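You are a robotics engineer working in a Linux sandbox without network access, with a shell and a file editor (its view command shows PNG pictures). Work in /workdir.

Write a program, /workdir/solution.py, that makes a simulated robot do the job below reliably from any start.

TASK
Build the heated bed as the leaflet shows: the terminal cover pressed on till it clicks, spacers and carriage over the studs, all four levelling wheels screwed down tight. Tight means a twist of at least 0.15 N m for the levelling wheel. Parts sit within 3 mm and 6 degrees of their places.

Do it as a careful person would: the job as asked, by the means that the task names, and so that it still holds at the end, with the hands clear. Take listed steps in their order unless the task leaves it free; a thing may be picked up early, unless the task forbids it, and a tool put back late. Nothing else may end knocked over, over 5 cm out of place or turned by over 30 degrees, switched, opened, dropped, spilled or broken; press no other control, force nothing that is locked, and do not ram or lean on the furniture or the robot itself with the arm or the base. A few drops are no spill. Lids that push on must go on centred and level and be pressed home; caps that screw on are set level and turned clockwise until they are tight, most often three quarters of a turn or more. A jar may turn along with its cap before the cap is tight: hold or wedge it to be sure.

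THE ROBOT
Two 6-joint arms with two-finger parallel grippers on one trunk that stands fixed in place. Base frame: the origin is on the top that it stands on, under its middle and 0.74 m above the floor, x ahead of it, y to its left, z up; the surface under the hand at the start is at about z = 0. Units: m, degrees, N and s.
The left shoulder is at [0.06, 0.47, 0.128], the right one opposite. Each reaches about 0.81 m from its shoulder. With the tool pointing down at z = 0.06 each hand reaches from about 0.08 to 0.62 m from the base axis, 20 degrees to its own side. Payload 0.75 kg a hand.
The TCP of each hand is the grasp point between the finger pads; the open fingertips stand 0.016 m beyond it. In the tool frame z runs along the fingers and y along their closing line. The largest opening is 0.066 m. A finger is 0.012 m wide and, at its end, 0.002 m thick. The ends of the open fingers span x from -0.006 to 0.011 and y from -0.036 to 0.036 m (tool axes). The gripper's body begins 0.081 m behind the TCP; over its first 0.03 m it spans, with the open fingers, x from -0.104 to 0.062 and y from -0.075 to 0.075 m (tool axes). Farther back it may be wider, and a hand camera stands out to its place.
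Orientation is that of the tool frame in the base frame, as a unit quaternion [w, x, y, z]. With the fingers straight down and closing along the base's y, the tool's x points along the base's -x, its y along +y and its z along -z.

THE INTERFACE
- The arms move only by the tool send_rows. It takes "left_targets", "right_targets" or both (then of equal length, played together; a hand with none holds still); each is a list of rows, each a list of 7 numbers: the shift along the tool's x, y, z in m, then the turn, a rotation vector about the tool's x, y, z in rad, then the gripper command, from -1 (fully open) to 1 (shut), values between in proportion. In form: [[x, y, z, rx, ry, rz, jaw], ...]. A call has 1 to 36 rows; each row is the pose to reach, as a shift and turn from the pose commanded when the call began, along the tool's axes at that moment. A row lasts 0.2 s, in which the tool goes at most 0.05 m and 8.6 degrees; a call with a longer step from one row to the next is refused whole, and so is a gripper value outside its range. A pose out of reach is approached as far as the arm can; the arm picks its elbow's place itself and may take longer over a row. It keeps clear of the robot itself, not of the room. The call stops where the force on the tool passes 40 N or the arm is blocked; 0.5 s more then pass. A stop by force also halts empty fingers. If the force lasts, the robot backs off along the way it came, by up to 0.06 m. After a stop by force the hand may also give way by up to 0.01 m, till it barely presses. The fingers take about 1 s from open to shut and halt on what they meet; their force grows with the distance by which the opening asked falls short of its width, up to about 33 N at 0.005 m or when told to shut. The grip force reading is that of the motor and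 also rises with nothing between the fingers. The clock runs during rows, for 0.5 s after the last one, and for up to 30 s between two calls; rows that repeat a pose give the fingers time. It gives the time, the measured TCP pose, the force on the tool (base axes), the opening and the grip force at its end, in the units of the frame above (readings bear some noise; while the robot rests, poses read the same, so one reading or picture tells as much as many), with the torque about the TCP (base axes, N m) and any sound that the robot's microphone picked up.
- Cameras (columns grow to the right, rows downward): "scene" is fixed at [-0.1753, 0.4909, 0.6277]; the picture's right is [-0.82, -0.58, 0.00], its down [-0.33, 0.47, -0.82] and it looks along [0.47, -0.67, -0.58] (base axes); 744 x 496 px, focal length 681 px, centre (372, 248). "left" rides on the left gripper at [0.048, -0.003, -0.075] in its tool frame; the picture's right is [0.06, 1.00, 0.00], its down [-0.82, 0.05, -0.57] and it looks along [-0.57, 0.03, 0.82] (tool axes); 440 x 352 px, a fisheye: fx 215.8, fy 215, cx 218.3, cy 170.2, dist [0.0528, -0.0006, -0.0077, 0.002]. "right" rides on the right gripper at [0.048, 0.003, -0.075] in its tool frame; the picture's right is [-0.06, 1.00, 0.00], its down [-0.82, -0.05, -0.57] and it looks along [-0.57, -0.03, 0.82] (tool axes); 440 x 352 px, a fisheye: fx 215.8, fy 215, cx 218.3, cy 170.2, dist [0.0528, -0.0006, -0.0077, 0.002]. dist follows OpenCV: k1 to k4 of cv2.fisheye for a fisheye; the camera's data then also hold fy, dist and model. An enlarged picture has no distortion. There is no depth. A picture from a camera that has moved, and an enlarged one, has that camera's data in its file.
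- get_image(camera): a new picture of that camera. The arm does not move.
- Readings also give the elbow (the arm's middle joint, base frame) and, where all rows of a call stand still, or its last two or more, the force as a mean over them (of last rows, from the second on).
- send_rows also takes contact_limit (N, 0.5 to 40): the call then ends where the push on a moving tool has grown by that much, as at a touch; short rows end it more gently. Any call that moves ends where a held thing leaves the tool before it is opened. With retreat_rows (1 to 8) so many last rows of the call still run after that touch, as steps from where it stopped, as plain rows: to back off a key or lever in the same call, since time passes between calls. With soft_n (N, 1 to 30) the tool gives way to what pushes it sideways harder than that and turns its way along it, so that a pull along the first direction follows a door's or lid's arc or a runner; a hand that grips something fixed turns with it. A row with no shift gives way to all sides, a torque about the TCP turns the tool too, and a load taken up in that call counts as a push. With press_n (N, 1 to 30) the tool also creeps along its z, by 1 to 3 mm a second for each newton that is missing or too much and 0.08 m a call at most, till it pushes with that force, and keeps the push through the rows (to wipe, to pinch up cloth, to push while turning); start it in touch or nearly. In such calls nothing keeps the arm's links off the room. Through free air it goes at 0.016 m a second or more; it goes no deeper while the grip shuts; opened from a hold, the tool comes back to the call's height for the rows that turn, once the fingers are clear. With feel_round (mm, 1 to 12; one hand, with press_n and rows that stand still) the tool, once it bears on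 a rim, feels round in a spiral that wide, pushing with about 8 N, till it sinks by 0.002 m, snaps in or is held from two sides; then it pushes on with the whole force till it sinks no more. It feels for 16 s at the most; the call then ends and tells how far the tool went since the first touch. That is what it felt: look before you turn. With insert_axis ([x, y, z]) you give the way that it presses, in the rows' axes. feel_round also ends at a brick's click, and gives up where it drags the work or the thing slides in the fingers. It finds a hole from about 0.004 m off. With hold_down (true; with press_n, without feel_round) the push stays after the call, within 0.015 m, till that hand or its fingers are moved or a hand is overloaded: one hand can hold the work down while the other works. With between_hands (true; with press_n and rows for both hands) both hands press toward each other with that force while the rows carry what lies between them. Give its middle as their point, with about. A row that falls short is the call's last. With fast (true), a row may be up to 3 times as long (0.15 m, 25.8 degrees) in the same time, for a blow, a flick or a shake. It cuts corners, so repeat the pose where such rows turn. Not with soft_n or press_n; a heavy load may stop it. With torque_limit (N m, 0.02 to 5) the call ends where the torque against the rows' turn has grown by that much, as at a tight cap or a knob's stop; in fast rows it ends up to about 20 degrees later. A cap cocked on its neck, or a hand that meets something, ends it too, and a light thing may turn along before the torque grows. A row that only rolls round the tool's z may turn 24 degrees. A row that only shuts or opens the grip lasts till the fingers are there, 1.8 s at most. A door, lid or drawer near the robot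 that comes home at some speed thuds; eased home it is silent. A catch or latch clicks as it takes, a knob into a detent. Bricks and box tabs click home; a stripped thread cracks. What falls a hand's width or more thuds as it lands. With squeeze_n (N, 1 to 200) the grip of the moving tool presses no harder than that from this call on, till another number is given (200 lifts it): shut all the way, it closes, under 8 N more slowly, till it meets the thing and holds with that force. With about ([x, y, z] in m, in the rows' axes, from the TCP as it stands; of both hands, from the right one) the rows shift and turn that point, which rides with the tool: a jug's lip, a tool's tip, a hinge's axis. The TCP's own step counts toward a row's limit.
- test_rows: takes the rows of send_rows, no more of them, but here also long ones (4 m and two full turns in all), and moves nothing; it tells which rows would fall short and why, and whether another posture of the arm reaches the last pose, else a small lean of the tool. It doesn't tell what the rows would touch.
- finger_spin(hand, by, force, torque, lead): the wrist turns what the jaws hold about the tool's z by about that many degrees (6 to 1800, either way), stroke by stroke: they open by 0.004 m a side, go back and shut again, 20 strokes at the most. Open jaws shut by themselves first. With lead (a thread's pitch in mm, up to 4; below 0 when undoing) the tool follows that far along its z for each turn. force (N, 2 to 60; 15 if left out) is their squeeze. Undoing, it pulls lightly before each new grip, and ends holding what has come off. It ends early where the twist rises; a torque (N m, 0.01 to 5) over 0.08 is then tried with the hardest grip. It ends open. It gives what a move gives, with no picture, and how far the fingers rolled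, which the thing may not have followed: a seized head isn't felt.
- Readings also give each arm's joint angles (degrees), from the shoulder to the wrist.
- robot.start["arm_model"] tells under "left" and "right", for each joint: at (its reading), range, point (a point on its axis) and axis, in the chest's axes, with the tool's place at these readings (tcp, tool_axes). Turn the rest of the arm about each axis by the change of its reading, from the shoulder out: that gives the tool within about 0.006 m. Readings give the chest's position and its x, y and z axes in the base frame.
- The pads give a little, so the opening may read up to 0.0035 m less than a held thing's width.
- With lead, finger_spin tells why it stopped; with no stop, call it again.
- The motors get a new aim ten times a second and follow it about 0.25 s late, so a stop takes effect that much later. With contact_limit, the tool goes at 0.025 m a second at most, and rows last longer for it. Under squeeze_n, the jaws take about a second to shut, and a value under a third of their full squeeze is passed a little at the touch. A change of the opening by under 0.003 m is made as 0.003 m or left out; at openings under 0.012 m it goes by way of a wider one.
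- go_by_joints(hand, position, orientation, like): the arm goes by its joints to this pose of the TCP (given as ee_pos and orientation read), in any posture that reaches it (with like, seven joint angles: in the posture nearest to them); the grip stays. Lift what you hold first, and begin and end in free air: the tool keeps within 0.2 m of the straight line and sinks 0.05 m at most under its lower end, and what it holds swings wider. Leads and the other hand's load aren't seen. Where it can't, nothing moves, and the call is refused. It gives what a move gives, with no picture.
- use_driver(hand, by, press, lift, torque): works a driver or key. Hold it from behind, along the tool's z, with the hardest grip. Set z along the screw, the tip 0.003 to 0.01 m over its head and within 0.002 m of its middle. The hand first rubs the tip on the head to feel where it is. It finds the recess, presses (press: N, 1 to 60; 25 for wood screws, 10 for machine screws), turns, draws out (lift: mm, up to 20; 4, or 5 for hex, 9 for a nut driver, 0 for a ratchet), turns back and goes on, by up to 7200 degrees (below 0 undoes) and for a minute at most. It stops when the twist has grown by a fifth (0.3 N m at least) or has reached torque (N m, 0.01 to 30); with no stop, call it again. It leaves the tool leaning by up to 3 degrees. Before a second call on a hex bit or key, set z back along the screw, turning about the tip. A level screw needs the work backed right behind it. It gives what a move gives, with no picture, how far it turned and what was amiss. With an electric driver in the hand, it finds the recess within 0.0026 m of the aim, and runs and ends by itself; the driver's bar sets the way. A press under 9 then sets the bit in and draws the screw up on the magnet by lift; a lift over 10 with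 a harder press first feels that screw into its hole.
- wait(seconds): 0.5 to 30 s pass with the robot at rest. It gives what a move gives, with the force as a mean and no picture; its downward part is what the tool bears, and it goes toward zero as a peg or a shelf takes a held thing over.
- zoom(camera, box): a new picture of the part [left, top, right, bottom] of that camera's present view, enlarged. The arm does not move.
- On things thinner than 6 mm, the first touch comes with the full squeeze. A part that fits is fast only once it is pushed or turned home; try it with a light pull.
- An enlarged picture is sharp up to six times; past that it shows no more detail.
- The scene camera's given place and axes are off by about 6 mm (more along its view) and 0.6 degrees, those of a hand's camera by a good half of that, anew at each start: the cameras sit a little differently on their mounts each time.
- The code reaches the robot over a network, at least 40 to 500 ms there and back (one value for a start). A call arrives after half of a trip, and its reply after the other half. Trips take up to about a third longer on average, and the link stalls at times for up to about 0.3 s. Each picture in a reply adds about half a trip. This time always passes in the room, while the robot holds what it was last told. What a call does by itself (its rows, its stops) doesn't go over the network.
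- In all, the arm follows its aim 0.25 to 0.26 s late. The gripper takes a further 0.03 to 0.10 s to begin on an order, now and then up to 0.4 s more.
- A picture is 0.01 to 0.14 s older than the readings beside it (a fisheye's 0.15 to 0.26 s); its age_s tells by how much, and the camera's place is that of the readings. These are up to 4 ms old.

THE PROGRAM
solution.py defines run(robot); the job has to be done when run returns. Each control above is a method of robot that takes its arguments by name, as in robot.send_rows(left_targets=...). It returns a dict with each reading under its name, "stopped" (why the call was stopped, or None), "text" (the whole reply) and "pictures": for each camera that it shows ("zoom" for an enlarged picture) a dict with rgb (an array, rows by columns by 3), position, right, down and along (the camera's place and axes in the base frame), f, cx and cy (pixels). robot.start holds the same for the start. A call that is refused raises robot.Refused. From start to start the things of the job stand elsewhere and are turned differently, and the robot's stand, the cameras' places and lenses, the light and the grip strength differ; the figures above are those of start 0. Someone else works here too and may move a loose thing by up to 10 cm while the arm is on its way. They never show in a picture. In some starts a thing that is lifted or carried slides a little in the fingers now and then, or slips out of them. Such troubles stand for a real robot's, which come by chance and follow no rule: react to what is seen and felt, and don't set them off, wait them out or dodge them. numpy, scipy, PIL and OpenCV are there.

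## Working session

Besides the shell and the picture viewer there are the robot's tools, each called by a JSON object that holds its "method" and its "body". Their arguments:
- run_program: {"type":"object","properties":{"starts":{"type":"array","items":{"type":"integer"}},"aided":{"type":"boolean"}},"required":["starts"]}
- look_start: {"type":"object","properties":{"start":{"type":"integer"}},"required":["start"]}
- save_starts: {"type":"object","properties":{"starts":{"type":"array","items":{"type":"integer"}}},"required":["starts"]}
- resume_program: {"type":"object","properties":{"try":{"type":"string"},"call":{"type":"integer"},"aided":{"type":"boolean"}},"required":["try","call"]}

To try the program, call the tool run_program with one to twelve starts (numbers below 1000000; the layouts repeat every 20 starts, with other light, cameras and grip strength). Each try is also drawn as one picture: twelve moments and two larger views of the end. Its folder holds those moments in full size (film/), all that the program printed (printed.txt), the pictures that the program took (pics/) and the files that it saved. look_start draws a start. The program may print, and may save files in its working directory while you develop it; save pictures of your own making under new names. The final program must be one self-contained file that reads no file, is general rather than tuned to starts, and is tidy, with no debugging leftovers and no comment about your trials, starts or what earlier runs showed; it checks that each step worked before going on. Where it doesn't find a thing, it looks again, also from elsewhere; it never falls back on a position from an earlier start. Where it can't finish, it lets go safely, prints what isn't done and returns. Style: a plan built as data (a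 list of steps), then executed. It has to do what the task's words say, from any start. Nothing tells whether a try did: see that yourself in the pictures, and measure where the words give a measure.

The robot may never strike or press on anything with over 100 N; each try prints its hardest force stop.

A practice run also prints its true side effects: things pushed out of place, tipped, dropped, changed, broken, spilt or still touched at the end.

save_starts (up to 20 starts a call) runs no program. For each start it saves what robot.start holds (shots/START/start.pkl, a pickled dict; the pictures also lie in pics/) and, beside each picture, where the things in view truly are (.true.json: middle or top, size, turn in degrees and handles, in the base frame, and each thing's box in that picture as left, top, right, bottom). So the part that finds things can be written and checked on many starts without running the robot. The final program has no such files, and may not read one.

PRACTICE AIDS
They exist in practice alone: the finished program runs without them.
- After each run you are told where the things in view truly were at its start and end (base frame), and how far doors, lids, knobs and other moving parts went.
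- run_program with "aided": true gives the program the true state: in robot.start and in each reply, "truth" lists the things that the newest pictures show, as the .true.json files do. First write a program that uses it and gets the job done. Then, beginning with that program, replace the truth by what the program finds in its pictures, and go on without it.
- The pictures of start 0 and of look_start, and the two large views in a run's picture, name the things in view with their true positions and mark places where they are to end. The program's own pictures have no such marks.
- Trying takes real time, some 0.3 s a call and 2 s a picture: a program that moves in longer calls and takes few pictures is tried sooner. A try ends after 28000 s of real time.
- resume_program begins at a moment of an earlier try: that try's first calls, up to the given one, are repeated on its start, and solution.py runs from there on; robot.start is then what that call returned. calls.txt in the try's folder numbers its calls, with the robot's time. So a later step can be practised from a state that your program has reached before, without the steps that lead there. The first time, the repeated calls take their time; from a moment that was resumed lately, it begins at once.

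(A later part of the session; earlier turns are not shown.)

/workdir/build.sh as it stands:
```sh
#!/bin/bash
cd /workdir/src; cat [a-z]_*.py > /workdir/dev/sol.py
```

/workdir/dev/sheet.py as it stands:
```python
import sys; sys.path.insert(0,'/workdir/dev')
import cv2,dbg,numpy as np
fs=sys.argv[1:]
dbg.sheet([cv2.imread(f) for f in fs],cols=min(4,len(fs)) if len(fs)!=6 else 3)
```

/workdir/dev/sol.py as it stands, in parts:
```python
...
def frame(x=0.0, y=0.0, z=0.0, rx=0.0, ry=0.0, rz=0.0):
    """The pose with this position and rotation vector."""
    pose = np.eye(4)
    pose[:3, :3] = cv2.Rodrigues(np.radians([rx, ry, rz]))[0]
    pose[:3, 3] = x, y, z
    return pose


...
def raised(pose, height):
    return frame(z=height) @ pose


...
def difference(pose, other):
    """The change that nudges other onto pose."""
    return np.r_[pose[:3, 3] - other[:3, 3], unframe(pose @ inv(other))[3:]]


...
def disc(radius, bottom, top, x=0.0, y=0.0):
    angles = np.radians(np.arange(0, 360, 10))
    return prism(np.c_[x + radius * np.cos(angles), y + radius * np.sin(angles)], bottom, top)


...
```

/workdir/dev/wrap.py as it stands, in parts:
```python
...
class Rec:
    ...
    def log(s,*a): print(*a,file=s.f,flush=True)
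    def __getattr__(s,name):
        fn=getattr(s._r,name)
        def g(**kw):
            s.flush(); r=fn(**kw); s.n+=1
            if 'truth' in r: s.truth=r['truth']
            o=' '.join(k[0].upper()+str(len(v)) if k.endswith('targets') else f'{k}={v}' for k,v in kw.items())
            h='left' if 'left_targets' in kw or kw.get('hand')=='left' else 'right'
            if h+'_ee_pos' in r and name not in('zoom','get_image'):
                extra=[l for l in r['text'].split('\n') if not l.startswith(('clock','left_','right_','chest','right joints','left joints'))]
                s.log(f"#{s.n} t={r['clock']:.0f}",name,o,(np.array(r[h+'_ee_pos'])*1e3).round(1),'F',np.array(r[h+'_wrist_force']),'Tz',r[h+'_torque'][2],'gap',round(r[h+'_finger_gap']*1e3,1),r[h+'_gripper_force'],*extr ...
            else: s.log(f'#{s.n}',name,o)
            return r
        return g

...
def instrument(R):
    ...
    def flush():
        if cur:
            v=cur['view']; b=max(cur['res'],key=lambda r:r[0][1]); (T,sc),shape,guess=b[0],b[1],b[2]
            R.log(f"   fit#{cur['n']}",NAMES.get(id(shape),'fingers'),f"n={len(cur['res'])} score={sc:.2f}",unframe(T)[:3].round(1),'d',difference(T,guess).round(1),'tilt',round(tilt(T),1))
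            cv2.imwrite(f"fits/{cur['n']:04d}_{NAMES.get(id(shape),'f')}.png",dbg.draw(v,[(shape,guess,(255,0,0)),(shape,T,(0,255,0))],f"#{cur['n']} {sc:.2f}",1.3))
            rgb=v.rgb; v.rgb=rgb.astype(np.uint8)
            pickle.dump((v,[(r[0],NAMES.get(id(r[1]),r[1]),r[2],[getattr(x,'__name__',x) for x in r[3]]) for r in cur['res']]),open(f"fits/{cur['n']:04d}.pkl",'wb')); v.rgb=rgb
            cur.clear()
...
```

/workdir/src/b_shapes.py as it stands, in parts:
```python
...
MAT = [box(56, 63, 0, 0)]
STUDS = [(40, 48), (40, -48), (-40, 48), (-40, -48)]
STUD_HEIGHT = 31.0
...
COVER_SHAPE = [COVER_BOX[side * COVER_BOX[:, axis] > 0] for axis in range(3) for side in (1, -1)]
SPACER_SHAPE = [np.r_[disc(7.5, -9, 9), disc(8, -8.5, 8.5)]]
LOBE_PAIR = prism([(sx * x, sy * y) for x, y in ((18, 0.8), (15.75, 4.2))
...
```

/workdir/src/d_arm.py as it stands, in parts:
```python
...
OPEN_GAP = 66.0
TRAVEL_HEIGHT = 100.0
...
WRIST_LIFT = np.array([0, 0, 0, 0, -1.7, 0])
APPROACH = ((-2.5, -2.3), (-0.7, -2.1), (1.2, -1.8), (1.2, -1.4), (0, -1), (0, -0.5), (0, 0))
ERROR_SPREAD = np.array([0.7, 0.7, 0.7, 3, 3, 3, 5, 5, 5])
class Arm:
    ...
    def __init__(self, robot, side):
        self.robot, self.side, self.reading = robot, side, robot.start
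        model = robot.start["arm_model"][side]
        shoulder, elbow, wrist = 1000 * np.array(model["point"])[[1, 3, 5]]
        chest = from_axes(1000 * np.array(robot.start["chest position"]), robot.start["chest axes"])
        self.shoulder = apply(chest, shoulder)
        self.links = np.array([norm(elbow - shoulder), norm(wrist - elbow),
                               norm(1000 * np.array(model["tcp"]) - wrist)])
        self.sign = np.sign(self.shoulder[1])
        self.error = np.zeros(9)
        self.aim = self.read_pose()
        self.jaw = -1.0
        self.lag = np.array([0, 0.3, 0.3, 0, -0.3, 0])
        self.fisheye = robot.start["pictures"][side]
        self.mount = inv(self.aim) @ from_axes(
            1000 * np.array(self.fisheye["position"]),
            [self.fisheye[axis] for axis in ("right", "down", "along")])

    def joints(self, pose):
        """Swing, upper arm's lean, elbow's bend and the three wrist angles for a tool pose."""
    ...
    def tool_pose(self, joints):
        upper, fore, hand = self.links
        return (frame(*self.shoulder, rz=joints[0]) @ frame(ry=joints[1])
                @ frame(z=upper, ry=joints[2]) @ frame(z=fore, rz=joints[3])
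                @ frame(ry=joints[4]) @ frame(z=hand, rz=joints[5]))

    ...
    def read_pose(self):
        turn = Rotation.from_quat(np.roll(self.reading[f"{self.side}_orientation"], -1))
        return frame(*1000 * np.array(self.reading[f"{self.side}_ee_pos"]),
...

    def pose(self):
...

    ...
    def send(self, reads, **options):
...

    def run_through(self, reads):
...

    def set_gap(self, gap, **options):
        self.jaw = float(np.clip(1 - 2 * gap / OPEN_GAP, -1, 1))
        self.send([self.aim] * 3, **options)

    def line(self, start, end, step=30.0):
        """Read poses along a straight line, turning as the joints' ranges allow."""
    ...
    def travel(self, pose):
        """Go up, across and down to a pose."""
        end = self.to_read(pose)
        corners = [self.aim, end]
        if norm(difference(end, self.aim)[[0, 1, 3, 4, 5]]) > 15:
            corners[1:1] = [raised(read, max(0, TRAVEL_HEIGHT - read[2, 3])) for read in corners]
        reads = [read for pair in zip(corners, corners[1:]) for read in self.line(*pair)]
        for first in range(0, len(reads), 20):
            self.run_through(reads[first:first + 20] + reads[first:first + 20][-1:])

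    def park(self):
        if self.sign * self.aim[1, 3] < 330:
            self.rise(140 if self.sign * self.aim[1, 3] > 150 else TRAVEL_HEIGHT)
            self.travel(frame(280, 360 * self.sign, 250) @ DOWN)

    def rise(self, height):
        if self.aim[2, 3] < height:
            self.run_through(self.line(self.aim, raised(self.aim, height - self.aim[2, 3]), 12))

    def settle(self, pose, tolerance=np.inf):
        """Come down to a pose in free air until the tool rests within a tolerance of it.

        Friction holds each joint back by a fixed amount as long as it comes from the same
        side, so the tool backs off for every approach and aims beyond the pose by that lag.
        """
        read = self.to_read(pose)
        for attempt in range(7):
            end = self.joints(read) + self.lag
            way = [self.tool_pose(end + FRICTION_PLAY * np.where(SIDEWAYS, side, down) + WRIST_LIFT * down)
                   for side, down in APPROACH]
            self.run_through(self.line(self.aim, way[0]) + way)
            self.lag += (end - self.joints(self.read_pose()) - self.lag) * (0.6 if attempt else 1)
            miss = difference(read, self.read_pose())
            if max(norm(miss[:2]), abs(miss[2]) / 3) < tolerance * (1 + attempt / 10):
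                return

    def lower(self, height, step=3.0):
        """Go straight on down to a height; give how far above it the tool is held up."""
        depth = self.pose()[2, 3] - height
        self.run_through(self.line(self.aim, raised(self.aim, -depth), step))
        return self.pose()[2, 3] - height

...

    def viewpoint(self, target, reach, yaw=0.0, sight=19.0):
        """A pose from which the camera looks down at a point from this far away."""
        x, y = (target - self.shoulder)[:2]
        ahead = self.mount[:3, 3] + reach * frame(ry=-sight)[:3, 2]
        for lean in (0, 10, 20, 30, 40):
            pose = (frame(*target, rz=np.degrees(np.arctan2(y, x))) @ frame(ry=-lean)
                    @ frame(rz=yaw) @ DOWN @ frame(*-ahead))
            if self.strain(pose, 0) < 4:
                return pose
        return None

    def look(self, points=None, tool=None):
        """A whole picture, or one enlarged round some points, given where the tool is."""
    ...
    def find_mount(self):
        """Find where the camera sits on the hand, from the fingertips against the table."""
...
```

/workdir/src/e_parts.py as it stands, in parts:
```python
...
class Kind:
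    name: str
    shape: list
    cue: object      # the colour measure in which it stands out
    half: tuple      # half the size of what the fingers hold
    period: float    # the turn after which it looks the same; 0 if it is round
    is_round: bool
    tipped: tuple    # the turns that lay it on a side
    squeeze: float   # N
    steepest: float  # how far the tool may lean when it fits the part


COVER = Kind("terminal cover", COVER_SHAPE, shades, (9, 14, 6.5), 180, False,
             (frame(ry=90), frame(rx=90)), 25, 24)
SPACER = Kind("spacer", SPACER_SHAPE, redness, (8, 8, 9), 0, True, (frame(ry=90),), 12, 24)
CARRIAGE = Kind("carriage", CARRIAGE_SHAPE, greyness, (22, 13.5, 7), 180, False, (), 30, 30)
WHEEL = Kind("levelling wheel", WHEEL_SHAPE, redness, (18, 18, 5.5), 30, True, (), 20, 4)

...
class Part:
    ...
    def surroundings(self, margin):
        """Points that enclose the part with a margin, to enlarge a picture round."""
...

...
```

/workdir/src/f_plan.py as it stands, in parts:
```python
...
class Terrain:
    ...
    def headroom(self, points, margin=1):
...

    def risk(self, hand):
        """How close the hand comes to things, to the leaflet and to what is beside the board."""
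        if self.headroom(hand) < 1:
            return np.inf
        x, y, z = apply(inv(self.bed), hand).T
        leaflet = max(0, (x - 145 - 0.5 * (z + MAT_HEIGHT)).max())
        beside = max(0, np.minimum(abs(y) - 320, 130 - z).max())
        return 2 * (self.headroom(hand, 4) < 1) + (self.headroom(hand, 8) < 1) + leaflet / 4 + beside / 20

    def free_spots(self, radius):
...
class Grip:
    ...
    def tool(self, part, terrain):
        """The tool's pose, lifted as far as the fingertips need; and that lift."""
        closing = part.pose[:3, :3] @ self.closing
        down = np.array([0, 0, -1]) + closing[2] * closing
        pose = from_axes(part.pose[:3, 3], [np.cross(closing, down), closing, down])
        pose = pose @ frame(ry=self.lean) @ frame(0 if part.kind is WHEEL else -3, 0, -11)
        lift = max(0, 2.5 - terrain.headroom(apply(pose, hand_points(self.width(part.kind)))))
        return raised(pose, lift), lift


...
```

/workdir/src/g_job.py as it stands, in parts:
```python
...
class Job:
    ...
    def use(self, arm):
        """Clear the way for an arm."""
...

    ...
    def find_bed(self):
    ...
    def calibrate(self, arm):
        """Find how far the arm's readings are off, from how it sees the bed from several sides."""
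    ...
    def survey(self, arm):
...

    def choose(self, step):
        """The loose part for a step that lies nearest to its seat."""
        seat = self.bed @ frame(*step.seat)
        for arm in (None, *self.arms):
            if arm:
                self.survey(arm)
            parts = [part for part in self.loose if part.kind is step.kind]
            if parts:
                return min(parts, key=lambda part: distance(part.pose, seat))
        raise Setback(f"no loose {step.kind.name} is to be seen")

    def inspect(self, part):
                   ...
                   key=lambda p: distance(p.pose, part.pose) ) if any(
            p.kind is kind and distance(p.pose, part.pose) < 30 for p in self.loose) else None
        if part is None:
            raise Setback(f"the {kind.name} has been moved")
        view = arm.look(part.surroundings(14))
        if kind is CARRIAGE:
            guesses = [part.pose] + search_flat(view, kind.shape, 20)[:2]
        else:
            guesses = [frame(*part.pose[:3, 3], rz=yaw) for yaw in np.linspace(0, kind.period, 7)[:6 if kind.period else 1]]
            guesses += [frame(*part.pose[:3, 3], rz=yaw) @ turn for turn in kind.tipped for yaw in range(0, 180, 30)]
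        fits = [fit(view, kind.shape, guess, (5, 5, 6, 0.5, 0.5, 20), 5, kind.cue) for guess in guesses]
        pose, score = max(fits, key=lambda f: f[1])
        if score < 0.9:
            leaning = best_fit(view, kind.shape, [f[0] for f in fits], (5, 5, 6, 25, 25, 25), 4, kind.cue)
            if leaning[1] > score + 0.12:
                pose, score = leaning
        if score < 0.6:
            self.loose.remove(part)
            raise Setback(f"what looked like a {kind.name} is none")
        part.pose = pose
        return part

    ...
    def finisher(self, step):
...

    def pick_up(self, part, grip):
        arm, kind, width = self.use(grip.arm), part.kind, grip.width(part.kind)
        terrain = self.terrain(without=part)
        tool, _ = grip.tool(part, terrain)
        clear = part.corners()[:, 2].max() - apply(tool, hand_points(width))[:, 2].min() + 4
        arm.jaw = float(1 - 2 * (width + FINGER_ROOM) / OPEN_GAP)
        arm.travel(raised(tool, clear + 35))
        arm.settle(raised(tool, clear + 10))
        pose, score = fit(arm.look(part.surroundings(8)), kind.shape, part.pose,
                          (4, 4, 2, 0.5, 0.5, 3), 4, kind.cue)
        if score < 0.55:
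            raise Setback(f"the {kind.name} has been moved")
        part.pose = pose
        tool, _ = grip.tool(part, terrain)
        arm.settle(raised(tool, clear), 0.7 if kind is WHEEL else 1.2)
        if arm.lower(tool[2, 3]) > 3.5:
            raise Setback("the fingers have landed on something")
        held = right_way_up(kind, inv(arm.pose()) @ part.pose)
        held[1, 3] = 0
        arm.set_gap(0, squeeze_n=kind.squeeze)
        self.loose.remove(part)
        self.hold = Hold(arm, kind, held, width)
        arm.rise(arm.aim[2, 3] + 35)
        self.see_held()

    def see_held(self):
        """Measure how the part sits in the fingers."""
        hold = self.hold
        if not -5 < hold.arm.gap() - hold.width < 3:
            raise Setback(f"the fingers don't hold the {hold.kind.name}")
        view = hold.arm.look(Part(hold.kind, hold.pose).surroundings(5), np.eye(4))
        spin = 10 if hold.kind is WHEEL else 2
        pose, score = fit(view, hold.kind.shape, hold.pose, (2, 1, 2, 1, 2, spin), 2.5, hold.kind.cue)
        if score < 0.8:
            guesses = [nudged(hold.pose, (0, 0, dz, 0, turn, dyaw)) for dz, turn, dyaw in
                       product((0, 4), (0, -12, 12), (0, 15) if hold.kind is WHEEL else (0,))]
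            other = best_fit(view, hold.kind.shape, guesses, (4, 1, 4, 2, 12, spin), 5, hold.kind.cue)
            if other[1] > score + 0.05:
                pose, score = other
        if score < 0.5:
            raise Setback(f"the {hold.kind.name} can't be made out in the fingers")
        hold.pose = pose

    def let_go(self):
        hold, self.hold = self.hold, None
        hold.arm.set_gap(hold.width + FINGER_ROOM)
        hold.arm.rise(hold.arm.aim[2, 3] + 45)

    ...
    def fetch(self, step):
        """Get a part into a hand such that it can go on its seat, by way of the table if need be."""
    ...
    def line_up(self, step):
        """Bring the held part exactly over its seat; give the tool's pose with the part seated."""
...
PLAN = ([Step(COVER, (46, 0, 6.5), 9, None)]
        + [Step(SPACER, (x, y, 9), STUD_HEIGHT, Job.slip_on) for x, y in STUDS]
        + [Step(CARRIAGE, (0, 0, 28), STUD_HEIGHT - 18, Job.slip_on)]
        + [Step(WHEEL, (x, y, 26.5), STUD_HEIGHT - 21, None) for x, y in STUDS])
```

```bash
cd /workdir; python - <<'E'
def sub(p,*pairs):
    s=open(p).read()
    for a,b in pairs:
        assert s.count(a)==1,(p,a,s.count(a)); s=s.replace(a,b)
    open(p,'w').write(s)
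sub('src/b_shapes.py',('np.r_[disc(7.5, -9, 9), disc(8, -8.5, 8.5)]','np.r_[disc(7.6, -9, 9), disc(8, -8.6, 8.6)]'))
sub('src/d_arm.py',
('''APPROACH =''','''SINKING_LAG = np.array([0, 0.6, 0.55, 0, -0.25, 0])
APPROACH ='''),
('''        self.jaw = -1.0
''','''        self.jaw = -1.0
        self.sense = 0
'''),
('''            self.aim = self.read_pose()
        return not''','''            self.aim, self.sense = self.read_pose(), 0
        return not'''),
('''    def set_gap(self, gap, **options):
        self.jaw = float(np.clip(1 - 2 * gap / OPEN_GAP, -1, 1))
        self.send([self.aim] * 3, **options)
''','''    def take_up(self, sense):
        """The aim at which friction is about to let the tool sink (1), rest (0) or rise (-1)."""
        change, self.sense = sense - self.sense, sense
        return self.tool_pose(self.joints(self.aim) + change * SINKING_LAG)

    def set_gap(self, gap, **options):
        self.jaw = float(np.clip(1 - 2 * gap / OPEN_GAP, -1, 1))
        self.send([self.take_up(0)] * 3, **options)
'''),
('''        for first in range(0, len(reads), 20):''','''        self.sense = 0
        for first in range(0, len(reads), 20):'''),
('''            self.rise(140 if self.sign * self.aim[1, 3] > 150 else TRAVEL_HEIGHT)
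''','''            self.rise((140 if self.sign * self.aim[1, 3] > 150 else TRAVEL_HEIGHT) - self.aim[2, 3])
'''),
('''    def rise(self, height):
        if self.aim[2, 3] < height:
            self.run_through(self.line(self.aim, raised(self.aim, height - self.aim[2, 3]), 12))
''','''    def rise(self, height):
        if height > 0:
            start = self.take_up(-1)
            self.run_through([start] + self.line(start, raised(start, height), 8))
'''),
('''            self.lag += (end''','''            self.sense = 1
            self.lag += (end'''),
('''        depth = self.pose()[2, 3] - height
        self.run_through(self.line(self.aim, raised(self.aim, -depth), step))
''','''        start = self.take_up(1)
        self.run_through(self.line(start, raised(start, height - self.pose()[2, 3]), step))
'''),
('''    def viewpoint(self''','''    def press(self, force, rows=8):
        """Push straight down with a force."""
        self.send([self.aim] * rows, press_n=force, insert_axis=(-self.pose()[2, :3]).tolist())
        self.aim, self.sense = self.read_pose(), 0

    def viewpoint(self'''),
)
sub('src/e_parts.py',
('''    squeeze: float   # N
''','''    grasp: tuple     # where its middle is held, in the tool's frame
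    squeeze: float   # N
'''),
('frame(rx=90)), 25, 24)','frame(rx=90)), (3, 0, 13), 33, 24)'),
('(frame(ry=90),), 12, 24)','(frame(ry=90),),\n              (3, 0, 13), 12, 24)'),
('(), 30, 30)','(),\n                (3, 0, 12), 30, 30)'),
('(), 20, 4)','(),\n             (0, 0, 13), 20, 4)'),
)
sub('src/f_plan.py',
('frame(0 if part.kind is WHEEL else -3, 0, -11)','inv(frame(*part.kind.grasp))'),
('''        if self.headroom(hand) < 1:
            return np.inf
''','''        if self.headroom(hand) < -1:
            return np.inf
'''),
('''        return 2 * (self.headroom(hand, 4) < 1) + (self.headroom(hand, 8) < 1) + leaflet / 4 + beside / 20
''','''        close = sum(cost for margin, cost in ((1, 5), (4, 2), (8, 1))
                    if self.headroom(hand, margin) < 1)
        return close + leaflet / 4 + beside / 20
'''))
sub('src/g_job.py',
('arm.rise(arm.aim[2, 3] + 35)','arm.rise(25)'),
('hold.arm.rise(hold.arm.aim[2, 3] + 45)','hold.arm.rise(40)'),
('(2, 1, 2, 1, 2, spin), 2.5','(2, 1, 2, 1, 3, spin), 2.5'),
('np.linspace(0, kind.period, 7)[:6 if kind.period else 1]]','range(0, kind.period or 1, 10 if kind is WHEEL else 20)]'),
('for yaw in range(0, 180, 30)]','for yaw in range(0, 180, 20)]'),
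('(5, 5, 6, 0.5, 0.5, 20), 5,','(5, 5, 4, 0.7, 0.7, 20), 4,'),
('(5, 5, 6, 25, 25, 25), 4,','(5, 5, 4, 25, 25, 25), 3,'),
('''        seat = self.bed @ frame(*step.seat)
        for arm in (None''','''        seat = frame(*self.finisher(step).shoulder)
        for arm in (None'''),
)
sub('src/b_shapes.py',('STUDS = [(40, 48), (40, -48), (-40, 48), (-40, -48)]','STUDS = [(40, -48), (-40, -48), (40, 48), (-40, 48)]'))
E
./build.sh; cat > solution.py <<'E'
import sys; sys.path.insert(0,'/workdir/dev')
from wrap import *
def run(robot):
    R=Rec(robot); instrument(R); J=Job(R)
    try:
        for arm in J.arms:
            J.use(arm).find_mount()
            if J.bed is None: J.find_bed()
            J.calibrate(arm); J.survey(arm)
        step=PLAN[0]
        J.fetch(step); tool=J.line_up(step); arm=J.hold.arm
        arm.lower(tool[2,3])
        for f in (8,16,24,30):
            arm.press(f); R.log('  press',f,difference(arm.pose(),tool),arm.reading['text'].split('\n')[-3:])
            if 'click' in arm.reading['text']: break
        J.see_held(); J.let_go(); J.fitted.append(Part(COVER,J.bed@frame(*step.seat)))
        arm.look(J.fitted[-1].surroundings(10))
        for step in PLAN[1:6]:
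            J.fetch(step); step.method(J,step); J.fitted.append(Part(step.kind,J.bed@frame(*step.seat))); R.checkpoint(J)
        step=PLAN[6]
        J.fetch(step); tool=J.line_up(step); arm=J.hold.arm; R.checkpoint(J)
    except Exception: R.flush(); R.log(traceback.format_exc())
    finally: R.flush(); R.checkpoint(J)
E
python - <<'E'
p='/workdir/dev/wrap.py'; s=open(p).read()
s=s.replace('''    def __getattr__(s,name):''','''    def checkpoint(s,J):
        for a in J.arms: a.robot=None
        os.makedirs('ck',exist_ok=True); pickle.dump(J,open(f'ck/{s.n}.pkl','wb')); s.log('checkpoint',s.n)
        for a in J.arms: a.robot=s
    def __getattr__(s,name):''')
s=s.replace("r=fn(**kw); s.n+=1","r=fn(**kw); s.n+=1")
s+='''
def restore(R,path):
    J=pickle.load(open(path,'rb')); K={k.name:k for k in(COVER,SPACER,CARRIAGE,WHEEL)}
    for p in J.loose+J.fitted+([J.hold] if J.hold else []): p.kind=K[p.kind.name]
    for a in J.arms: a.robot=R
    return J
'''
open(p,'w').write(s)
E
head -5 runs/010_start8/calls.txt | cut -c1-150; tail -2 runs/010_start8/calls.txt | cut -c1-150; tail -12 runs/010_start8/log.txt | grep '^#' | cut -c1-60
```

```text
1 3.8 s send_rows
2 7.9 s send_rows
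3 8.0 s zoom
4 12.4 s send_rows
5 12.5 s get_image
85 174.4 s send_rows
86 174.5 s zoom
```

{"method": "run_program", "body": {"starts": [1,2,3], "aided": true}}

```text
start 1: the program ran to its end; ended at 132 s after 68 calls; force stops 0; side effects: none; picture: runs/012_start1/film.png
truly, at the start (base frame, m): silicone spacer middle [0.217, 0.189, 0.009], turned 36.0 degrees; silicone spacer middle [0.305, 0.094, 0.019], turned -6.0 degrees; silicone spacer middle [0.199, 0.029, 0.009], turned -34.0 degrees; silicone spacer middle [0.212, 0.086, 0.009], turned 51.0 degrees; bed carriage middle [0.39, 0.12, 0.019], turned -84.0 degrees; terminal cover middle [0.272, 0.069, 0.017], turned 95.0 degrees; levelling wheel middle [0.353, -0.163, 0.016], turned -70.0 degrees; levelling wheel middle [0.325, -0.271, 0.016], turned -13.0 degrees; levelling wheel middle [0.471, -0.247, 0.016], turned 0.0 degrees; levelling wheel middle [0.435, -0.173, 0.016], turned -119.0 degrees; heated bed middle [0.35, -0.06, 0.027], turned -90.0 degrees; bed kit board middle [0.35, -0.06, 0.008], turned -90.0 degrees; heated bed leaflet middle [0.64, 0.022, 0.133], turned -96.0 degrees; folded teal t-shirt middle [0.322, -0.5, 0.052], turned -90.0 degrees; folded teal t-shirt middle [0.333, -0.501, 0.031], turned -89.0 degrees; teal t-shirt middle [0.365, 0.423, 0.039], its own corners (two of the hem, then the upper outer ends) [[0.361, 0.343, 0.006], [0.342, 0.419, 0.005], [0.464, 0.44, 0.005], [0.292, 0.363, 0.007]], the middle of its top edge [0.418, 0.514, 0.005], 17% lying open
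truly, at the end (base frame, m): silicone spacer middle [0.217, 0.189, 0.009], turned 36.0 degrees; silicone spacer middle [0.305, 0.094, 0.019], turned -6.0 degrees; silicone spacer middle [0.194, 0.029, 0.008], turned 27.0 degrees; silicone spacer middle [0.212, 0.086, 0.009], turned 51.0 degrees; bed carriage middle [0.39, 0.12, 0.019], turned -84.0 degrees; terminal cover middle [0.395, -0.058, 0.02], turned 90.0 degrees; levelling wheel middle [0.353, -0.163, 0.016], turned -70.0 degrees; levelling wheel middle [0.325, -0.271, 0.016], turned -13.0 degrees; levelling wheel middle [0.471, -0.247, 0.016], turned 0.0 degrees; levelling wheel middle [0.435, -0.173, 0.016], turned -119.0 degrees; heated bed middle [0.349, -0.058, 0.027], turned -90.0 degrees; bed kit board middle [0.35, -0.06, 0.008], turned -90.0 degrees; teal t-shirt middle [0.365, 0.423, 0.039], its own corners (two of the hem, then the upper outer ends) [[0.361, 0.343, 0.006], [0.342, 0.419, 0.005], [0.464, 0.44, 0.005], [0.292, 0.363, 0.007]], the middle of its top edge [0.418, 0.514, 0.005], 17% lying open; washing tub middle [0.375, 0.415, 0.03], turned 0.0 degrees; heated bed leaflet middle [0.64, 0.022, 0.133], turned -96.0 degrees

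start 2: the program ran to its end; ended at 151 s after 70 calls; force stops 0; side effects: hb spacer3 is still touched; picture: runs/012_start2/film.png
truly, at the start (base frame, m): silicone spacer middle [0.391, 0.256, 0.019], turned -109.0 degrees; silicone spacer middle [0.242, 0.14, 0.019], turned 15.0 degrees; silicone spacer middle [0.213, -0.042, 0.009], turned 23.0 degrees; silicone spacer middle [0.178, -0.154, 0.009], turned 158.0 degrees; bed carriage middle [0.39, 0.17, 0.019], turned -84.0 degrees; terminal cover middle [0.236, -0.219, 0.017], turned 166.0 degrees; levelling wheel middle [0.453, -0.171, 0.016], turned 24.0 degrees; levelling wheel middle [0.443, 0.047, 0.016], turned -98.0 degrees; levelling wheel middle [0.451, -0.048, 0.016], turned 129.0 degrees; levelling wheel middle [0.379, -0.145, 0.016], turned -173.0 degrees; heated bed middle [0.35, -0.01, 0.027], turned -90.0 degrees; bed kit board middle [0.35, -0.01, 0.008], turned -90.0 degrees; heated bed leaflet middle [0.616, -0.002, 0.133], turned -97.0 degrees; teal t-shirt middle [0.365, 0.473, 0.039], its own corners (two of the hem, then the upper outer ends) [[0.361, 0.393, 0.006], [0.342, 0.469, 0.005], [0.464, 0.49, 0.005], [0.292, 0.413, 0.007]], the middle of its top edge [0.418, 0.564, 0.005], 17% lying open; washing tub middle [0.375, 0.465, 0.03], turned 0.0 degrees; folded teal t-shirt middle [0.322, -0.45, 0.052], turned -90.0 degrees
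truly, at the end (base frame, m): silicone spacer middle [0.391, 0.256, 0.019], turned -109.0 degrees; silicone spacer middle [0.242, 0.14, 0.019], turned 15.0 degrees; silicone spacer middle [0.213, -0.042, 0.009], turned 23.0 degrees; silicone spacer middle [0.177, -0.156, 0.008], turned -167.0 degrees; bed carriage middle [0.39, 0.17, 0.019], turned -84.0 degrees; terminal cover middle [0.397, -0.009, 0.02], turned 90.0 degrees; levelling wheel middle [0.453, -0.171, 0.016], turned 24.0 degrees; levelling wheel middle [0.443, 0.047, 0.016], turned -98.0 degrees; levelling wheel middle [0.451, -0.048, 0.016], turned 129.0 degrees; levelling wheel middle [0.379, -0.145, 0.016], turned -173.0 degrees; bed kit board middle [0.35, -0.01, 0.008], turned -90.0 degrees; heated bed middle [0.351, -0.009, 0.027], turned -90.0 degrees; teal t-shirt middle [0.365, 0.473, 0.039], its own corners (two of the hem, then the upper outer ends) [[0.361, 0.393, 0.006], [0.342, 0.469, 0.005], [0.464, 0.49, 0.005], [0.292, 0.413, 0.007]], the middle of its top edge [0.418, 0.564, 0.005], 17% lying open; washing tub middle [0.375, 0.465, 0.03], turned 0.0 degrees; folded teal t-shirt middle [0.324, -0.448, 0.01], turned -91.0 degrees; folded teal t-shirt middle [0.322, -0.45, 0.052], turned -90.0 degrees

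start 3: the program ran to its end; ended at 350 s after 199 calls; force stops 0; side effects: none; picture: runs/012_start3/film.png
truly, at the start (base frame, m): silicone spacer middle [0.301, 0.223, 0.009], turned 175.0 degrees; silicone spacer middle [0.25, -0.061, 0.019], turned -4.0 degrees; silicone spacer middle [0.203, 0.128, 0.009], turned 62.0 degrees; silicone spacer middle [0.184, -0.183, 0.009], turned 31.0 degrees; bed carriage middle [0.39, 0.12, 0.019], turned -84.0 degrees; terminal cover middle [0.245, -0.237, 0.017], turned -173.0 degrees; levelling wheel middle [0.335, -0.172, 0.016], turned 56.0 degrees; levelling wheel middle [0.318, -0.28, 0.016], turned -67.0 degrees; levelling wheel middle [0.452, -0.202, 0.016], turned -81.0 degrees; levelling wheel middle [0.452, -0.13, 0.016], turned -33.0 degrees; heated bed middle [0.35, -0.06, 0.027], turned -90.0 degrees; bed kit board middle [0.35, -0.06, 0.008], turned -90.0 degrees; teal t-shirt middle [0.365, 0.423, 0.039], its own corners (two of the hem, then the upper outer ends) [[0.361, 0.343, 0.006], [0.342, 0.419, 0.005], [0.464, 0.44, 0.005], [0.292, 0.363, 0.007]], the middle of its top edge [0.418, 0.514, 0.005], 17% lying open; washing tub middle [0.375, 0.415, 0.03], turned 0.0 degrees; heated bed leaflet middle [0.617, -0.04, 0.133], turned -84.0 degrees; folded teal t-shirt middle [0.322, -0.5, 0.052], turned -90.0 degrees
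truly, at the end (base frame, m): silicone spacer middle [0.31, -0.013, 0.023], turned 64.0 degrees; bed carriage middle [0.352, -0.061, 0.04], turned -90.0 degrees; terminal cover middle [0.397, -0.06, 0.02], turned 90.0 degrees; levelling wheel middle [0.335, -0.172, 0.016], turned 56.0 degrees; levelling wheel middle [0.318, -0.28, 0.016], turned -67.0 degrees; levelling wheel middle [0.452, -0.202, 0.016], turned -81.0 degrees; levelling wheel middle [0.452, -0.13, 0.016], turned -33.0 degrees; folded teal t-shirt middle [0.322, -0.5, 0.052], turned -90.0 degrees; folded teal t-shirt middle [0.324, -0.498, 0.01], turned -91.0 degrees; folded teal t-shirt middle [0.333, -0.501, 0.031], turned -89.0 degrees; teal t-shirt middle [0.365, 0.423, 0.039], its own corners (two of the hem, then the upper outer ends) [[0.361, 0.343, 0.006], [0.342, 0.419, 0.005], [0.464, 0.44, 0.005], [0.292, 0.363, 0.007]], the middle of its top edge [0.418, 0.514, 0.005], 17% lying open; heated bed middle [0.351, -0.061, 0.027], turned -90.0 degrees; bed kit board middle [0.35, -0.06, 0.008], turned -90.0 degrees; washing tub middle [0.375, 0.415, 0.03], turned 0.0 degrees; heated bed leaflet middle [0.617, -0.04, 0.133], turned -84.0 degrees
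```

```bash
cd /workdir; cat > dev/lg.sh <<'E'
#!/bin/bash
# usage: lg.sh run [from-pattern]  : compact log
grep -v '^#' /workdir/runs/$1/log.txt | sed -n "/${2:-inspect}/,\$p" | grep -v '^ *File\|^ *[~^]*$' | sed 's/  */ /g; s/\[ /[/g; s/np.float64//g' | cut -c1-${3:-150}
E
chmod +x dev/lg.sh; dev/lg.sh 012_start1 | head -70
```

```text
> inspect terminal cover
 fit#34 cover n=27 score=0.97 [278.9 68.1 14. ] d [-0.2 0.1 -2.5 -0.3 0.1 5.7] tilt 0.3
> plan_grip terminal cover terminal cover
 = plan_grip right lean -10 cost 3.1 direct True closing [-0.1 1. -0.01]
> pick_up terminal cover 
 = settle 1 [0.3 1.49 -0.72 -0.33 -0.51 0.1 ]
 fit#39 cover n=1 score=1.00 [281.9 69.3 14.3] d [3. 1.2 0.2 -0. 0.2 -0.2] tilt 0.5
 = settle 1 [-0.48 -0.84 -1.85 -0.35 0.18 -0.09]
 = lower 0.3
 fit#44 cover n=1 score=0.99 [3.5 -0.1 14.5] d [-0.1 -0.1 -1.1 -0.1 0.2 0. ] tilt 169.7
 = see_held [3.47 -0.06 14.48] axis [-0.18 -0. -0.98] gap 26.7
> line_up terminal cover
 = settle 1 [-1.83 0.94 3.43 0.64 -0.1 0.09]
 fit#47 cover n=1 score=1.00 [3.4 -0.1 14.5] d [-0. 0. 0. -0.1 0. -0.1] tilt 169.6
 = see_held [3.44 -0.06 14.52] axis [-0.18 -0.01 -0.98] gap 26.7
 fit#48 mat n=2 score=0.94 [359. -59.8 13.7] d [0. -0. 0.7 -0.1 0.1 -0.1] tilt 0.1
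 = settle 3 [-0.03 0.19 0.14 0.03 0.04 0.04]
 fit#52 cover n=1 score=1.00 [3.4 -0. 14.5] d [0. 0. -0. 0. 0. -0.] tilt 169.6
 = see_held [3.45 -0.03 14.51] axis [-0.18 -0.01 -0.98] gap 26.7
 fit#53 mat n=2 score=0.95 [358.9 -59.8 13.7] d [-0.1 -0. 0.1 -0. 0.1 0. ] tilt 0.2
 = lower 0.5
 press 8 [1.27 0.27 0.24 0.24 -0.51 0.05] ["right joints allow a turn about the tool's z of: [120.0, -230.0]", 'chest position: [0.0, -0.0, 0.1281]', 
 press 16 [1.46 0.38 0.21 0.59 -0.74 0.08] ["right joints allow a turn about the tool's z of: [120.0, -230.0]", 'chest position: [0.0, -0.0, 0.1281]',
 press 24 [1.71 1. -1. 0.95 -1.29 0.11] ['chest position: [0.0, -0.0, 0.1281]', 'chest axes: [[1.0, 0.0, 0.0003], [0.0, 1.0, -0.0001], [-0.0003, 0.000
 press 30 [2.38 1.51 -1.36 1.07 -1.62 0.13] ["right joints allow a turn about the tool's z of: [120.0, -230.0]", 'chest position: [0.0, -0.0, 0.1281]'
 fit#59 cover n=1 score=1.00 [3.6 -0.1 14. ] d [0.1 -0.1 -0.6 0.5 2. -0.5] tilt 167.6
 = see_held [3.59 -0.11 13.95] axis [-0.21 0.01 -0.98] gap 26.7
> let_go
> inspect spacer
 fit#65 spacer n=10 score=1.00 [208.2 28.7 9.2] d [-0.3 -0.4 0.2 -0. -0.2 -0.2] tilt 0.2
> plan_grip spacer spacer
 = plan_grip right lean 0 cost 0.0 direct True closing [-0.5 0.87 -0. ]
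> pick_up spacer 
 = settle 1 [-4.51 -3.89 -31.8 -1.04 1.62 -0.32]
 fit#68 spacer n=1 score=0.17 [206.1 28.5 8.2] d [-2.1 -0.3 -0.9 -0.2 -0. 0.7] tilt 0.3
!! Setback in pick_up : the spacer has been moved
Traceback (most recent call last):
sol.Setback: the spacer has been moved
checkpoint 68
```

```bash
cd /workdir; sed -n '/^#5[4-9] /p;/^#6[0-8] /p' runs/012_start1/log.txt | sed 's/right joints allow[^]]*]//; s/insert_axis=[^]]*]//' | cut -c1-260; echo; grep -h 'press_n' runs/012_start[23]/log.txt | sed 's/\(right\|left\) joints allow[^]]*]//; s/insert_axis=[^]]*]//' | cut -c1-260;  grep -h '  press ' runs/012_start[23]/log.txt | cut -c1-60
```

```text
#54 t=109 send_rows R5 [401.5 -68.7  34.3] F [0.9 1.8 5.2] Tz 0.04 gap 26.7 33.2
#55 t=112 send_rows R8 press_n=8  [402.4 -68.2  34. ] F [ 1.3  2.7 10.3] Tz 0.04 gap 26.7 33.1
#56 t=114 send_rows R8 press_n=16  [402.6 -68.1  33.9] F [-2.1 -1.5 16.7] Tz 0.07 gap 26.7 33.0
#57 t=116 send_rows R8 press_n=24  [402.9 -67.5  32.6] F [-6.1 -5.6 24. ] Tz 0.1 gap 26.7 32.6 heard: snap
#58 t=118 send_rows R8 press_n=30  [403.6 -67.   32.2] F [-8.5 -8.9 31.7] Tz 0.03 gap 26.7 33.0
#59 zoom camera=right box=[167, 99, 265, 178]
#60 t=120 send_rows R3 [403.7 -60.9  30.9] F [-3.4 -0.6 25.8] Tz -0.07 gap 42.0 1.0
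#61 t=122 send_rows R7 [400.4 -71.6  35.7] F [-1.4 -0.9 -3.6] Tz -0.05 gap 41.7 0.1
#62 zoom camera=right box=[160, 85, 289, 190]
#63 t=125 send_rows R15 [206.9   7.   61.1] F [-0.5 -1.1  2.4] Tz -0.02 gap 41.7 0.0
#64 get_image camera=right
#65 zoom camera=right box=[178, 88, 269, 188]
#66 t=130 send_rows R9 [209.4  16.9  46. ] F [0.5 1.  2.6] Tz 0.07 gap 29.7 0.1
#67 t=132 send_rows R8 [204.4  16.3  16.3] F [-1.6 -0.4  7.7] Tz -0.06 gap 29.8 0.1
#68 zoom camera=right box=[175, 108, 270, 214]

#57 t=126 send_rows R8 press_n=8  [401.6 -14.4  34.3] F [-1.1  0.1  9.2] Tz -0.05 gap 26.8 25.7
#58 t=128 send_rows R8 press_n=16  [401.8 -14.1  34.2] F [-1.1  0.8 18.2] Tz -0.06 gap 26.8 26.1
#59 t=131 send_rows R8 press_n=24  [402.5 -13.7  32.9] F [-5.1 -4.8 25. ] Tz 0.0 gap 26.8 25.7 heard: snap
#60 t=133 send_rows R8 press_n=30  [402.9 -13.3  32.1] F [-8.  -9.3 31. ] Tz -0.02 gap 26.8 25.6
#56 t=108 send_rows R8 press_n=8  [399.9 -58.8  33. ] F [ 2.2  2.6 11.1] Tz -0.03 gap 26.7 33.0
#57 t=110 send_rows R8 press_n=16  [399.8 -58.9  31.9] F [-0.5 -0.7 16.5] Tz -0.03 gap 26.7 33.3 heard: snap
#58 t=113 send_rows R8 press_n=24  [400.1 -58.4  31.7] F [-3.6 -3.7 26.5] Tz 0.02 gap 26.7 33.2
#59 t=115 send_rows R8 press_n=30  [400.6 -57.8  31.4] F [-5.3 -5.7 33.2] Tz 0.02 gap 26.7 32.8
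  press 8 [ 1.05  0.43  0.55  0.16 -0.16  0.12] ["right join
  press 16 [ 1.25  0.72  0.52  0.62 -0.5   0.14] ["right joi
  press 24 [ 1.94  1.11 -0.7   1.07 -0.97  0.28] ['chest pos
  press 30 [ 2.32  1.51 -1.49  1.2  -1.3   0.05] ["right joi
  press 8 [ 1.11  0.37 -0.92  0.02 -0.11  0.13] ["right join
  press 16 [ 1.01  0.26 -2.01  0.36 -0.35  0.12] ['chest pos
  press 24 [ 1.32  0.75 -2.21  0.7  -0.59  0.12] ["right joi
  press 30 [ 1.82  1.35 -2.5   0.92 -0.83  0.11] ["right joi
```

```bash
cd /workdir; dev/lg.sh 012_start3 "let_go" 110 | grep -v 'see_held\|^> plan' | head -120
```

```text
> let_go
> inspect spacer
 fit#66 spacer n=10 score=1.00 [183.1 -180.3 9. ] d [-0.4 -0.5 -0. 0.1 -0.1 0.2] tilt 0.1
 = plan_grip right lean 0 cost 0.0 direct True closing [-0.86 -0.5 -0. ]
> pick_up spacer 
 = settle 1 [-1.88 -5.3 -27.71 -1.13 0.6 -0.43]
 fit#69 spacer n=1 score=1.00 [183.1 -180.7 8.9] d [-0. -0.4 -0.1 0.1 0.1 0.2] tilt 0.2
 = settle 2 [0.18 0.13 0.09 -0.02 -0.02 0.05]
 = lower -0.2
 fit#75 spacer n=1 score=1.00 [1.7 -0.1 12.3] d [-1.3 -0.1 -0.6 -0. -0.9 -0.1] tilt 178.8
> line_up spacer
 = settle 1 [-3.41 -3.49 6.47 -0.21 0.22 0.35]
 fit#79 spacer n=1 score=1.00 [1.9 -0. 11.9] d [0.1 0.1 -0.3 -0.7 -0.1 0.3] tilt 178.5
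 fit#80 mat n=2 score=0.98 [351.8 -54.6 13. ] d [3.4 2.8 0. -0. 0. 0.1] tilt 0.1
 = settle 2 [-0.29 0.42 -0.04 -0.14 0.11 -0.03]
 fit#83 spacer n=1 score=1.00 [1.9 -0. 12. ] d [-0. -0. 0. 0.1 -0. -0. ] tilt 178.6
 fit#84 mat n=2 score=0.99 [351.5 -54.1 13.2] d [-0.2 0.5 0.2 -0. 0. 0. ] tilt 0.1
 = lower 0.1
 = lower 1.1
> let_go
checkpoint 88
> inspect spacer
 fit#91 spacer n=20 score=1.00 [248.9 -58.6 19.8] d [-2.7 -0. 1.9 0.9 -0.5 -0.4] tilt 1.1
 = plan_grip right lean 0 cost 0.0 direct True closing [-0.84 -0.54 -0.02]
> pick_up spacer 
 = settle 1 [0.55 1.22 -0.7 -0.02 0.19 -0.25]
 fit#94 spacer n=1 score=1.00 [248.6 -58.7 19.2] d [-0.3 -0.2 -0.5 -0.3 0.6 -0.7] tilt 0.6
 = settle 2 [0.59 -0.53 -0.26 0.29 0.05 0.01]
 = lower 0.3
 fit#100 spacer n=1 score=1.00 [0.9 -0. 13.1] d [-1.3 -0. -0.2 0.2 -1.2 0.1] tilt 178.6
> line_up spacer
 = settle 1 [-0.38 -1.36 -0.15 -0.1 0. 0.12]
 fit#103 spacer n=1 score=0.99 [1. -0. 13.] d [0.1 0. -0.1 -0.2 -0.2 0.3] tilt 178.4
 fit#104 mat n=2 score=0.99 [352.7 -58.3 13.7] d [4.4 -0.9 0.7 0.2 0. 0.2] tilt 0.2
 = settle 1 [0.45 -0.06 -0.87 0.03 -0.07 -0.01]
 fit#106 spacer n=1 score=1.00 [1. -0. 12.9] d [0.1 0. -0.1 -0.5 -0.2 -0.1] tilt 178.1
 fit#107 mat n=2 score=0.98 [352.6 -58.1 13.4] d [-0.2 0.3 -0.3 0.1 0. 0. ] tilt 0.2
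 = settle 2 [0.14 0.53 -0.25 -0.2 -0.26 0.38]
 fit#110 spacer n=1 score=1.00 [1. -0.1 12.9] d [-0. -0. 0. -0.2 0.1 -0.3] tilt 178.1
 = lower 0.1
 = lower 1.5
> let_go
checkpoint 114
> inspect spacer
 fit#119 spacer n=10 score=1.00 [201.2 131.5 8.3] d [-0.1 0.2 -0.7 -0.3 0.2 0.6] tilt 0.4
 = plan_grip left lean -10 cost 0.9 direct True closing [0.86 0.51 -0.01]
> pick_up spacer 
 = settle 1 [3.67 -0.62 1.93 -0.07 -0.88 0.17]
 fit#122 spacer n=1 score=1.00 [202.4 131.8 7.8] d [1.2 0.3 -0.5 0.1 -0.4 -1.2] tilt 0.4
 = settle 1 [0.3 0.33 -0.85 0.07 0.15 0.15]
 = lower 0.8
 fit#127 spacer n=1 score=1.00 [4.2 -0. 12.7] d [0.4 -0. -1. -0.8 -2.8 0.6] tilt 173.3
> line_up spacer
 = settle 1 [-0.71 -2.29 -1.48 -0.13 0.51 -0.94]
 fit#131 spacer n=1 score=1.00 [4.6 -0. 12.2] d [0.3 -0. -0.5 -0.2 -1.3 0.3] tilt 174.5
 fit#132 mat n=2 score=1.00 [348.2 -54.9 13.2] d [-0.1 2.5 0.2 0. 0.1 0.2] tilt 0.1
 = settle 3 [0.22 0.06 0.07 -0.09 0.04 0.08]
 fit#136 spacer n=1 score=0.97 [4.8 -0.1 11.8] d [0.2 -0. -0.4 0.1 -1. 0.1] tilt 175.6
 fit#137 mat n=2 score=1.00 [348.1 -54.9 13.2] d [-0.1 0.1 -0. 0. 0.1 0.1] tilt 0.1
 = lower 1.3
 = lower 2.9
> let_go
checkpoint 141
> inspect spacer
 fit#144 spacer n=10 score=1.00 [299.6 225.7 7.7] d [-0.5 0.6 -1.3 -0.3 0. -2.8] tilt 0.3
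 = plan_grip left lean 0 cost 2.4 direct True closing [1. -0.05 -0. ]
> pick_up spacer 
 = settle 1 [-2.95 1.93 -0.05 -0.65 -0.19 -0.02]
 fit#147 spacer n=1 score=0.97 [300.4 226. 7.2] d [0.8 0.3 -0.5 -0.1 0.2 0. ] tilt 0.4
 = settle 1 [0.49 -0.72 -0.24 0.15 -0.19 -0.04]
 = lower 0.4
 fit#152 spacer n=1 score=1.00 [3.4 0.1 13. ] d [-0.3 0.1 -0.4 0.2 0.8 -0. ] tilt 179.5
> line_up spacer
 = settle 1 [1.52 2.11 -1.09 0.45 -0.01 -0.06]
 fit#156 spacer n=1 score=0.98 [3.4 0. 13. ] d [-0. -0. 0. 0.3 0.2 -0. ] tilt 179.2
 fit#157 mat n=2 score=1.00 [348.2 -59. 13.3] d [-0.2 -1.6 0.3 -0. 0.4 -0. ] tilt 0.4
 = settle 1 [0.11 -0.23 -1.28 0.23 -0.02 0.11]
 fit#159 spacer n=1 score=0.99 [3.2 0. 13.2] d [-0.1 0. 0.2 -0. 0.3 -0.1] tilt 179.0
 fit#160 mat n=2 score=1.00 [348.7 -59.2 13.1] d [0.6 -0.2 -0.2 -0.1 0.1 0. ] tilt 0.5
 = lower 2.8
 = lower -1.0
> let_go
checkpoint 164
> inspect carriage
 fit#168 carriage n=3 score=0.99 [388.7 122.1 17.5] d [0.7 0.1 -2.5 -0.1 0.1 3.6] tilt 0.2
 = plan_grip left lean -10 cost 1.1 direct True closing [1. 0.06 -0. ]
> pick_up carriage 
 = settle 1 [-1.46 -0.57 3.07 -0.35 -0.02 0.02]
 fit#171 carriage n=1 score=0.94 [389.7 122.7 18.1] d [1. 0.6 0.6 -0. -0.1 -0.1] tilt 0.2
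 = settle 1 [-0.08 -0.47 -1.55 0.05 0.04 -0.06]
 = lower 1.1
 fit#176 carriage n=1 score=0.90 [4.7 0.1 11.3] d [0.9 0.1 -1.7 -0.3 0.1 -0. ] tilt 170.2
> line_up carriage
 = settle 1 [1.87 0.61 -4.87 0.79 0.05 0.17]
 fit#179 carriage n=7 score=0.78 [4.8 -0.1 11.3] d [0.1 -0.2 -4. -0.7 -11.9 -0. ] tilt 170.0
 fit#180 mat n=2 score=1.00 [350.5 -58.1 12.9] d [2.2 -0.6 -0.1 -0.1 -0. 0.4] tilt 0.1
 = settle 6 [-0.3 -0.52 2.26 -0.22 0.2 -0.29]
 fit#187 carriage n=7 score=0.79 [4.8 -0.1 11.3] d [-0. -0.1 0. -0.3 11.9 -0.1] tilt 170.2
 fit#188 mat n=2 score=1.00 [350.4 -57.9 13.4] d [-0.1 0.1 0.6 -0.1 -0. 0. ] tilt 0.2
 = settle 1 [0.28 0.1 -0.31 0.01 -0.21 -0.08]
 fit#190 carriage n=7 score=0.81 [4.8 -0.2 11.3] d [-0. -0.1 -3.9 -0.3 -11.9 0. ] tilt 170.1
 = lower -2.8
 = lower 1.7
> let_go
checkpoint 194
> inspect levelling wheel
 fit#199 wheel n=6 score=0.23 [300.2 -278.3 15. ] d [0.3 -0.1 0.7 -1.4 7.7 3.3] tilt 7.8
!! Setback in inspect : what looked like a levelling wheel is none
Traceback (most recent call last):
sol.Setback: what looked like a levelling wheel is none
checkpoint 199
```

```bash
cd /workdir; ls runs/012_start3/pics | tail -6 | tr '\n' ' '; P=runs/012_start3; python dev/sheet.py $(ls $P/pics/*right.png | tail -1) $P/fits/0199*.png $P/fits/0176*.png $P/fits/0187*.png $P/fits/0188*.png $P/fits/0190*.png runs/012_start1/fits/0052*.png runs/012_start1/fits/0053*.png; grep 'survey' $P/log.txt | tail -1
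```

```text
223_zoom.json 223_zoom.png 232_right.json 232_right.png 233_zoom.json 233_zoom.png   = survey ('ca', 400, 121) ('wh', 439, -131) ('wh', 435, -203) ('co', 229, -237) ('sp', 170, -176) ('sp', 202, 132) ('sp', 241, -58) ('wh', 299, -280) ('wh', 320, -173) ('sp', 304, 222)
```

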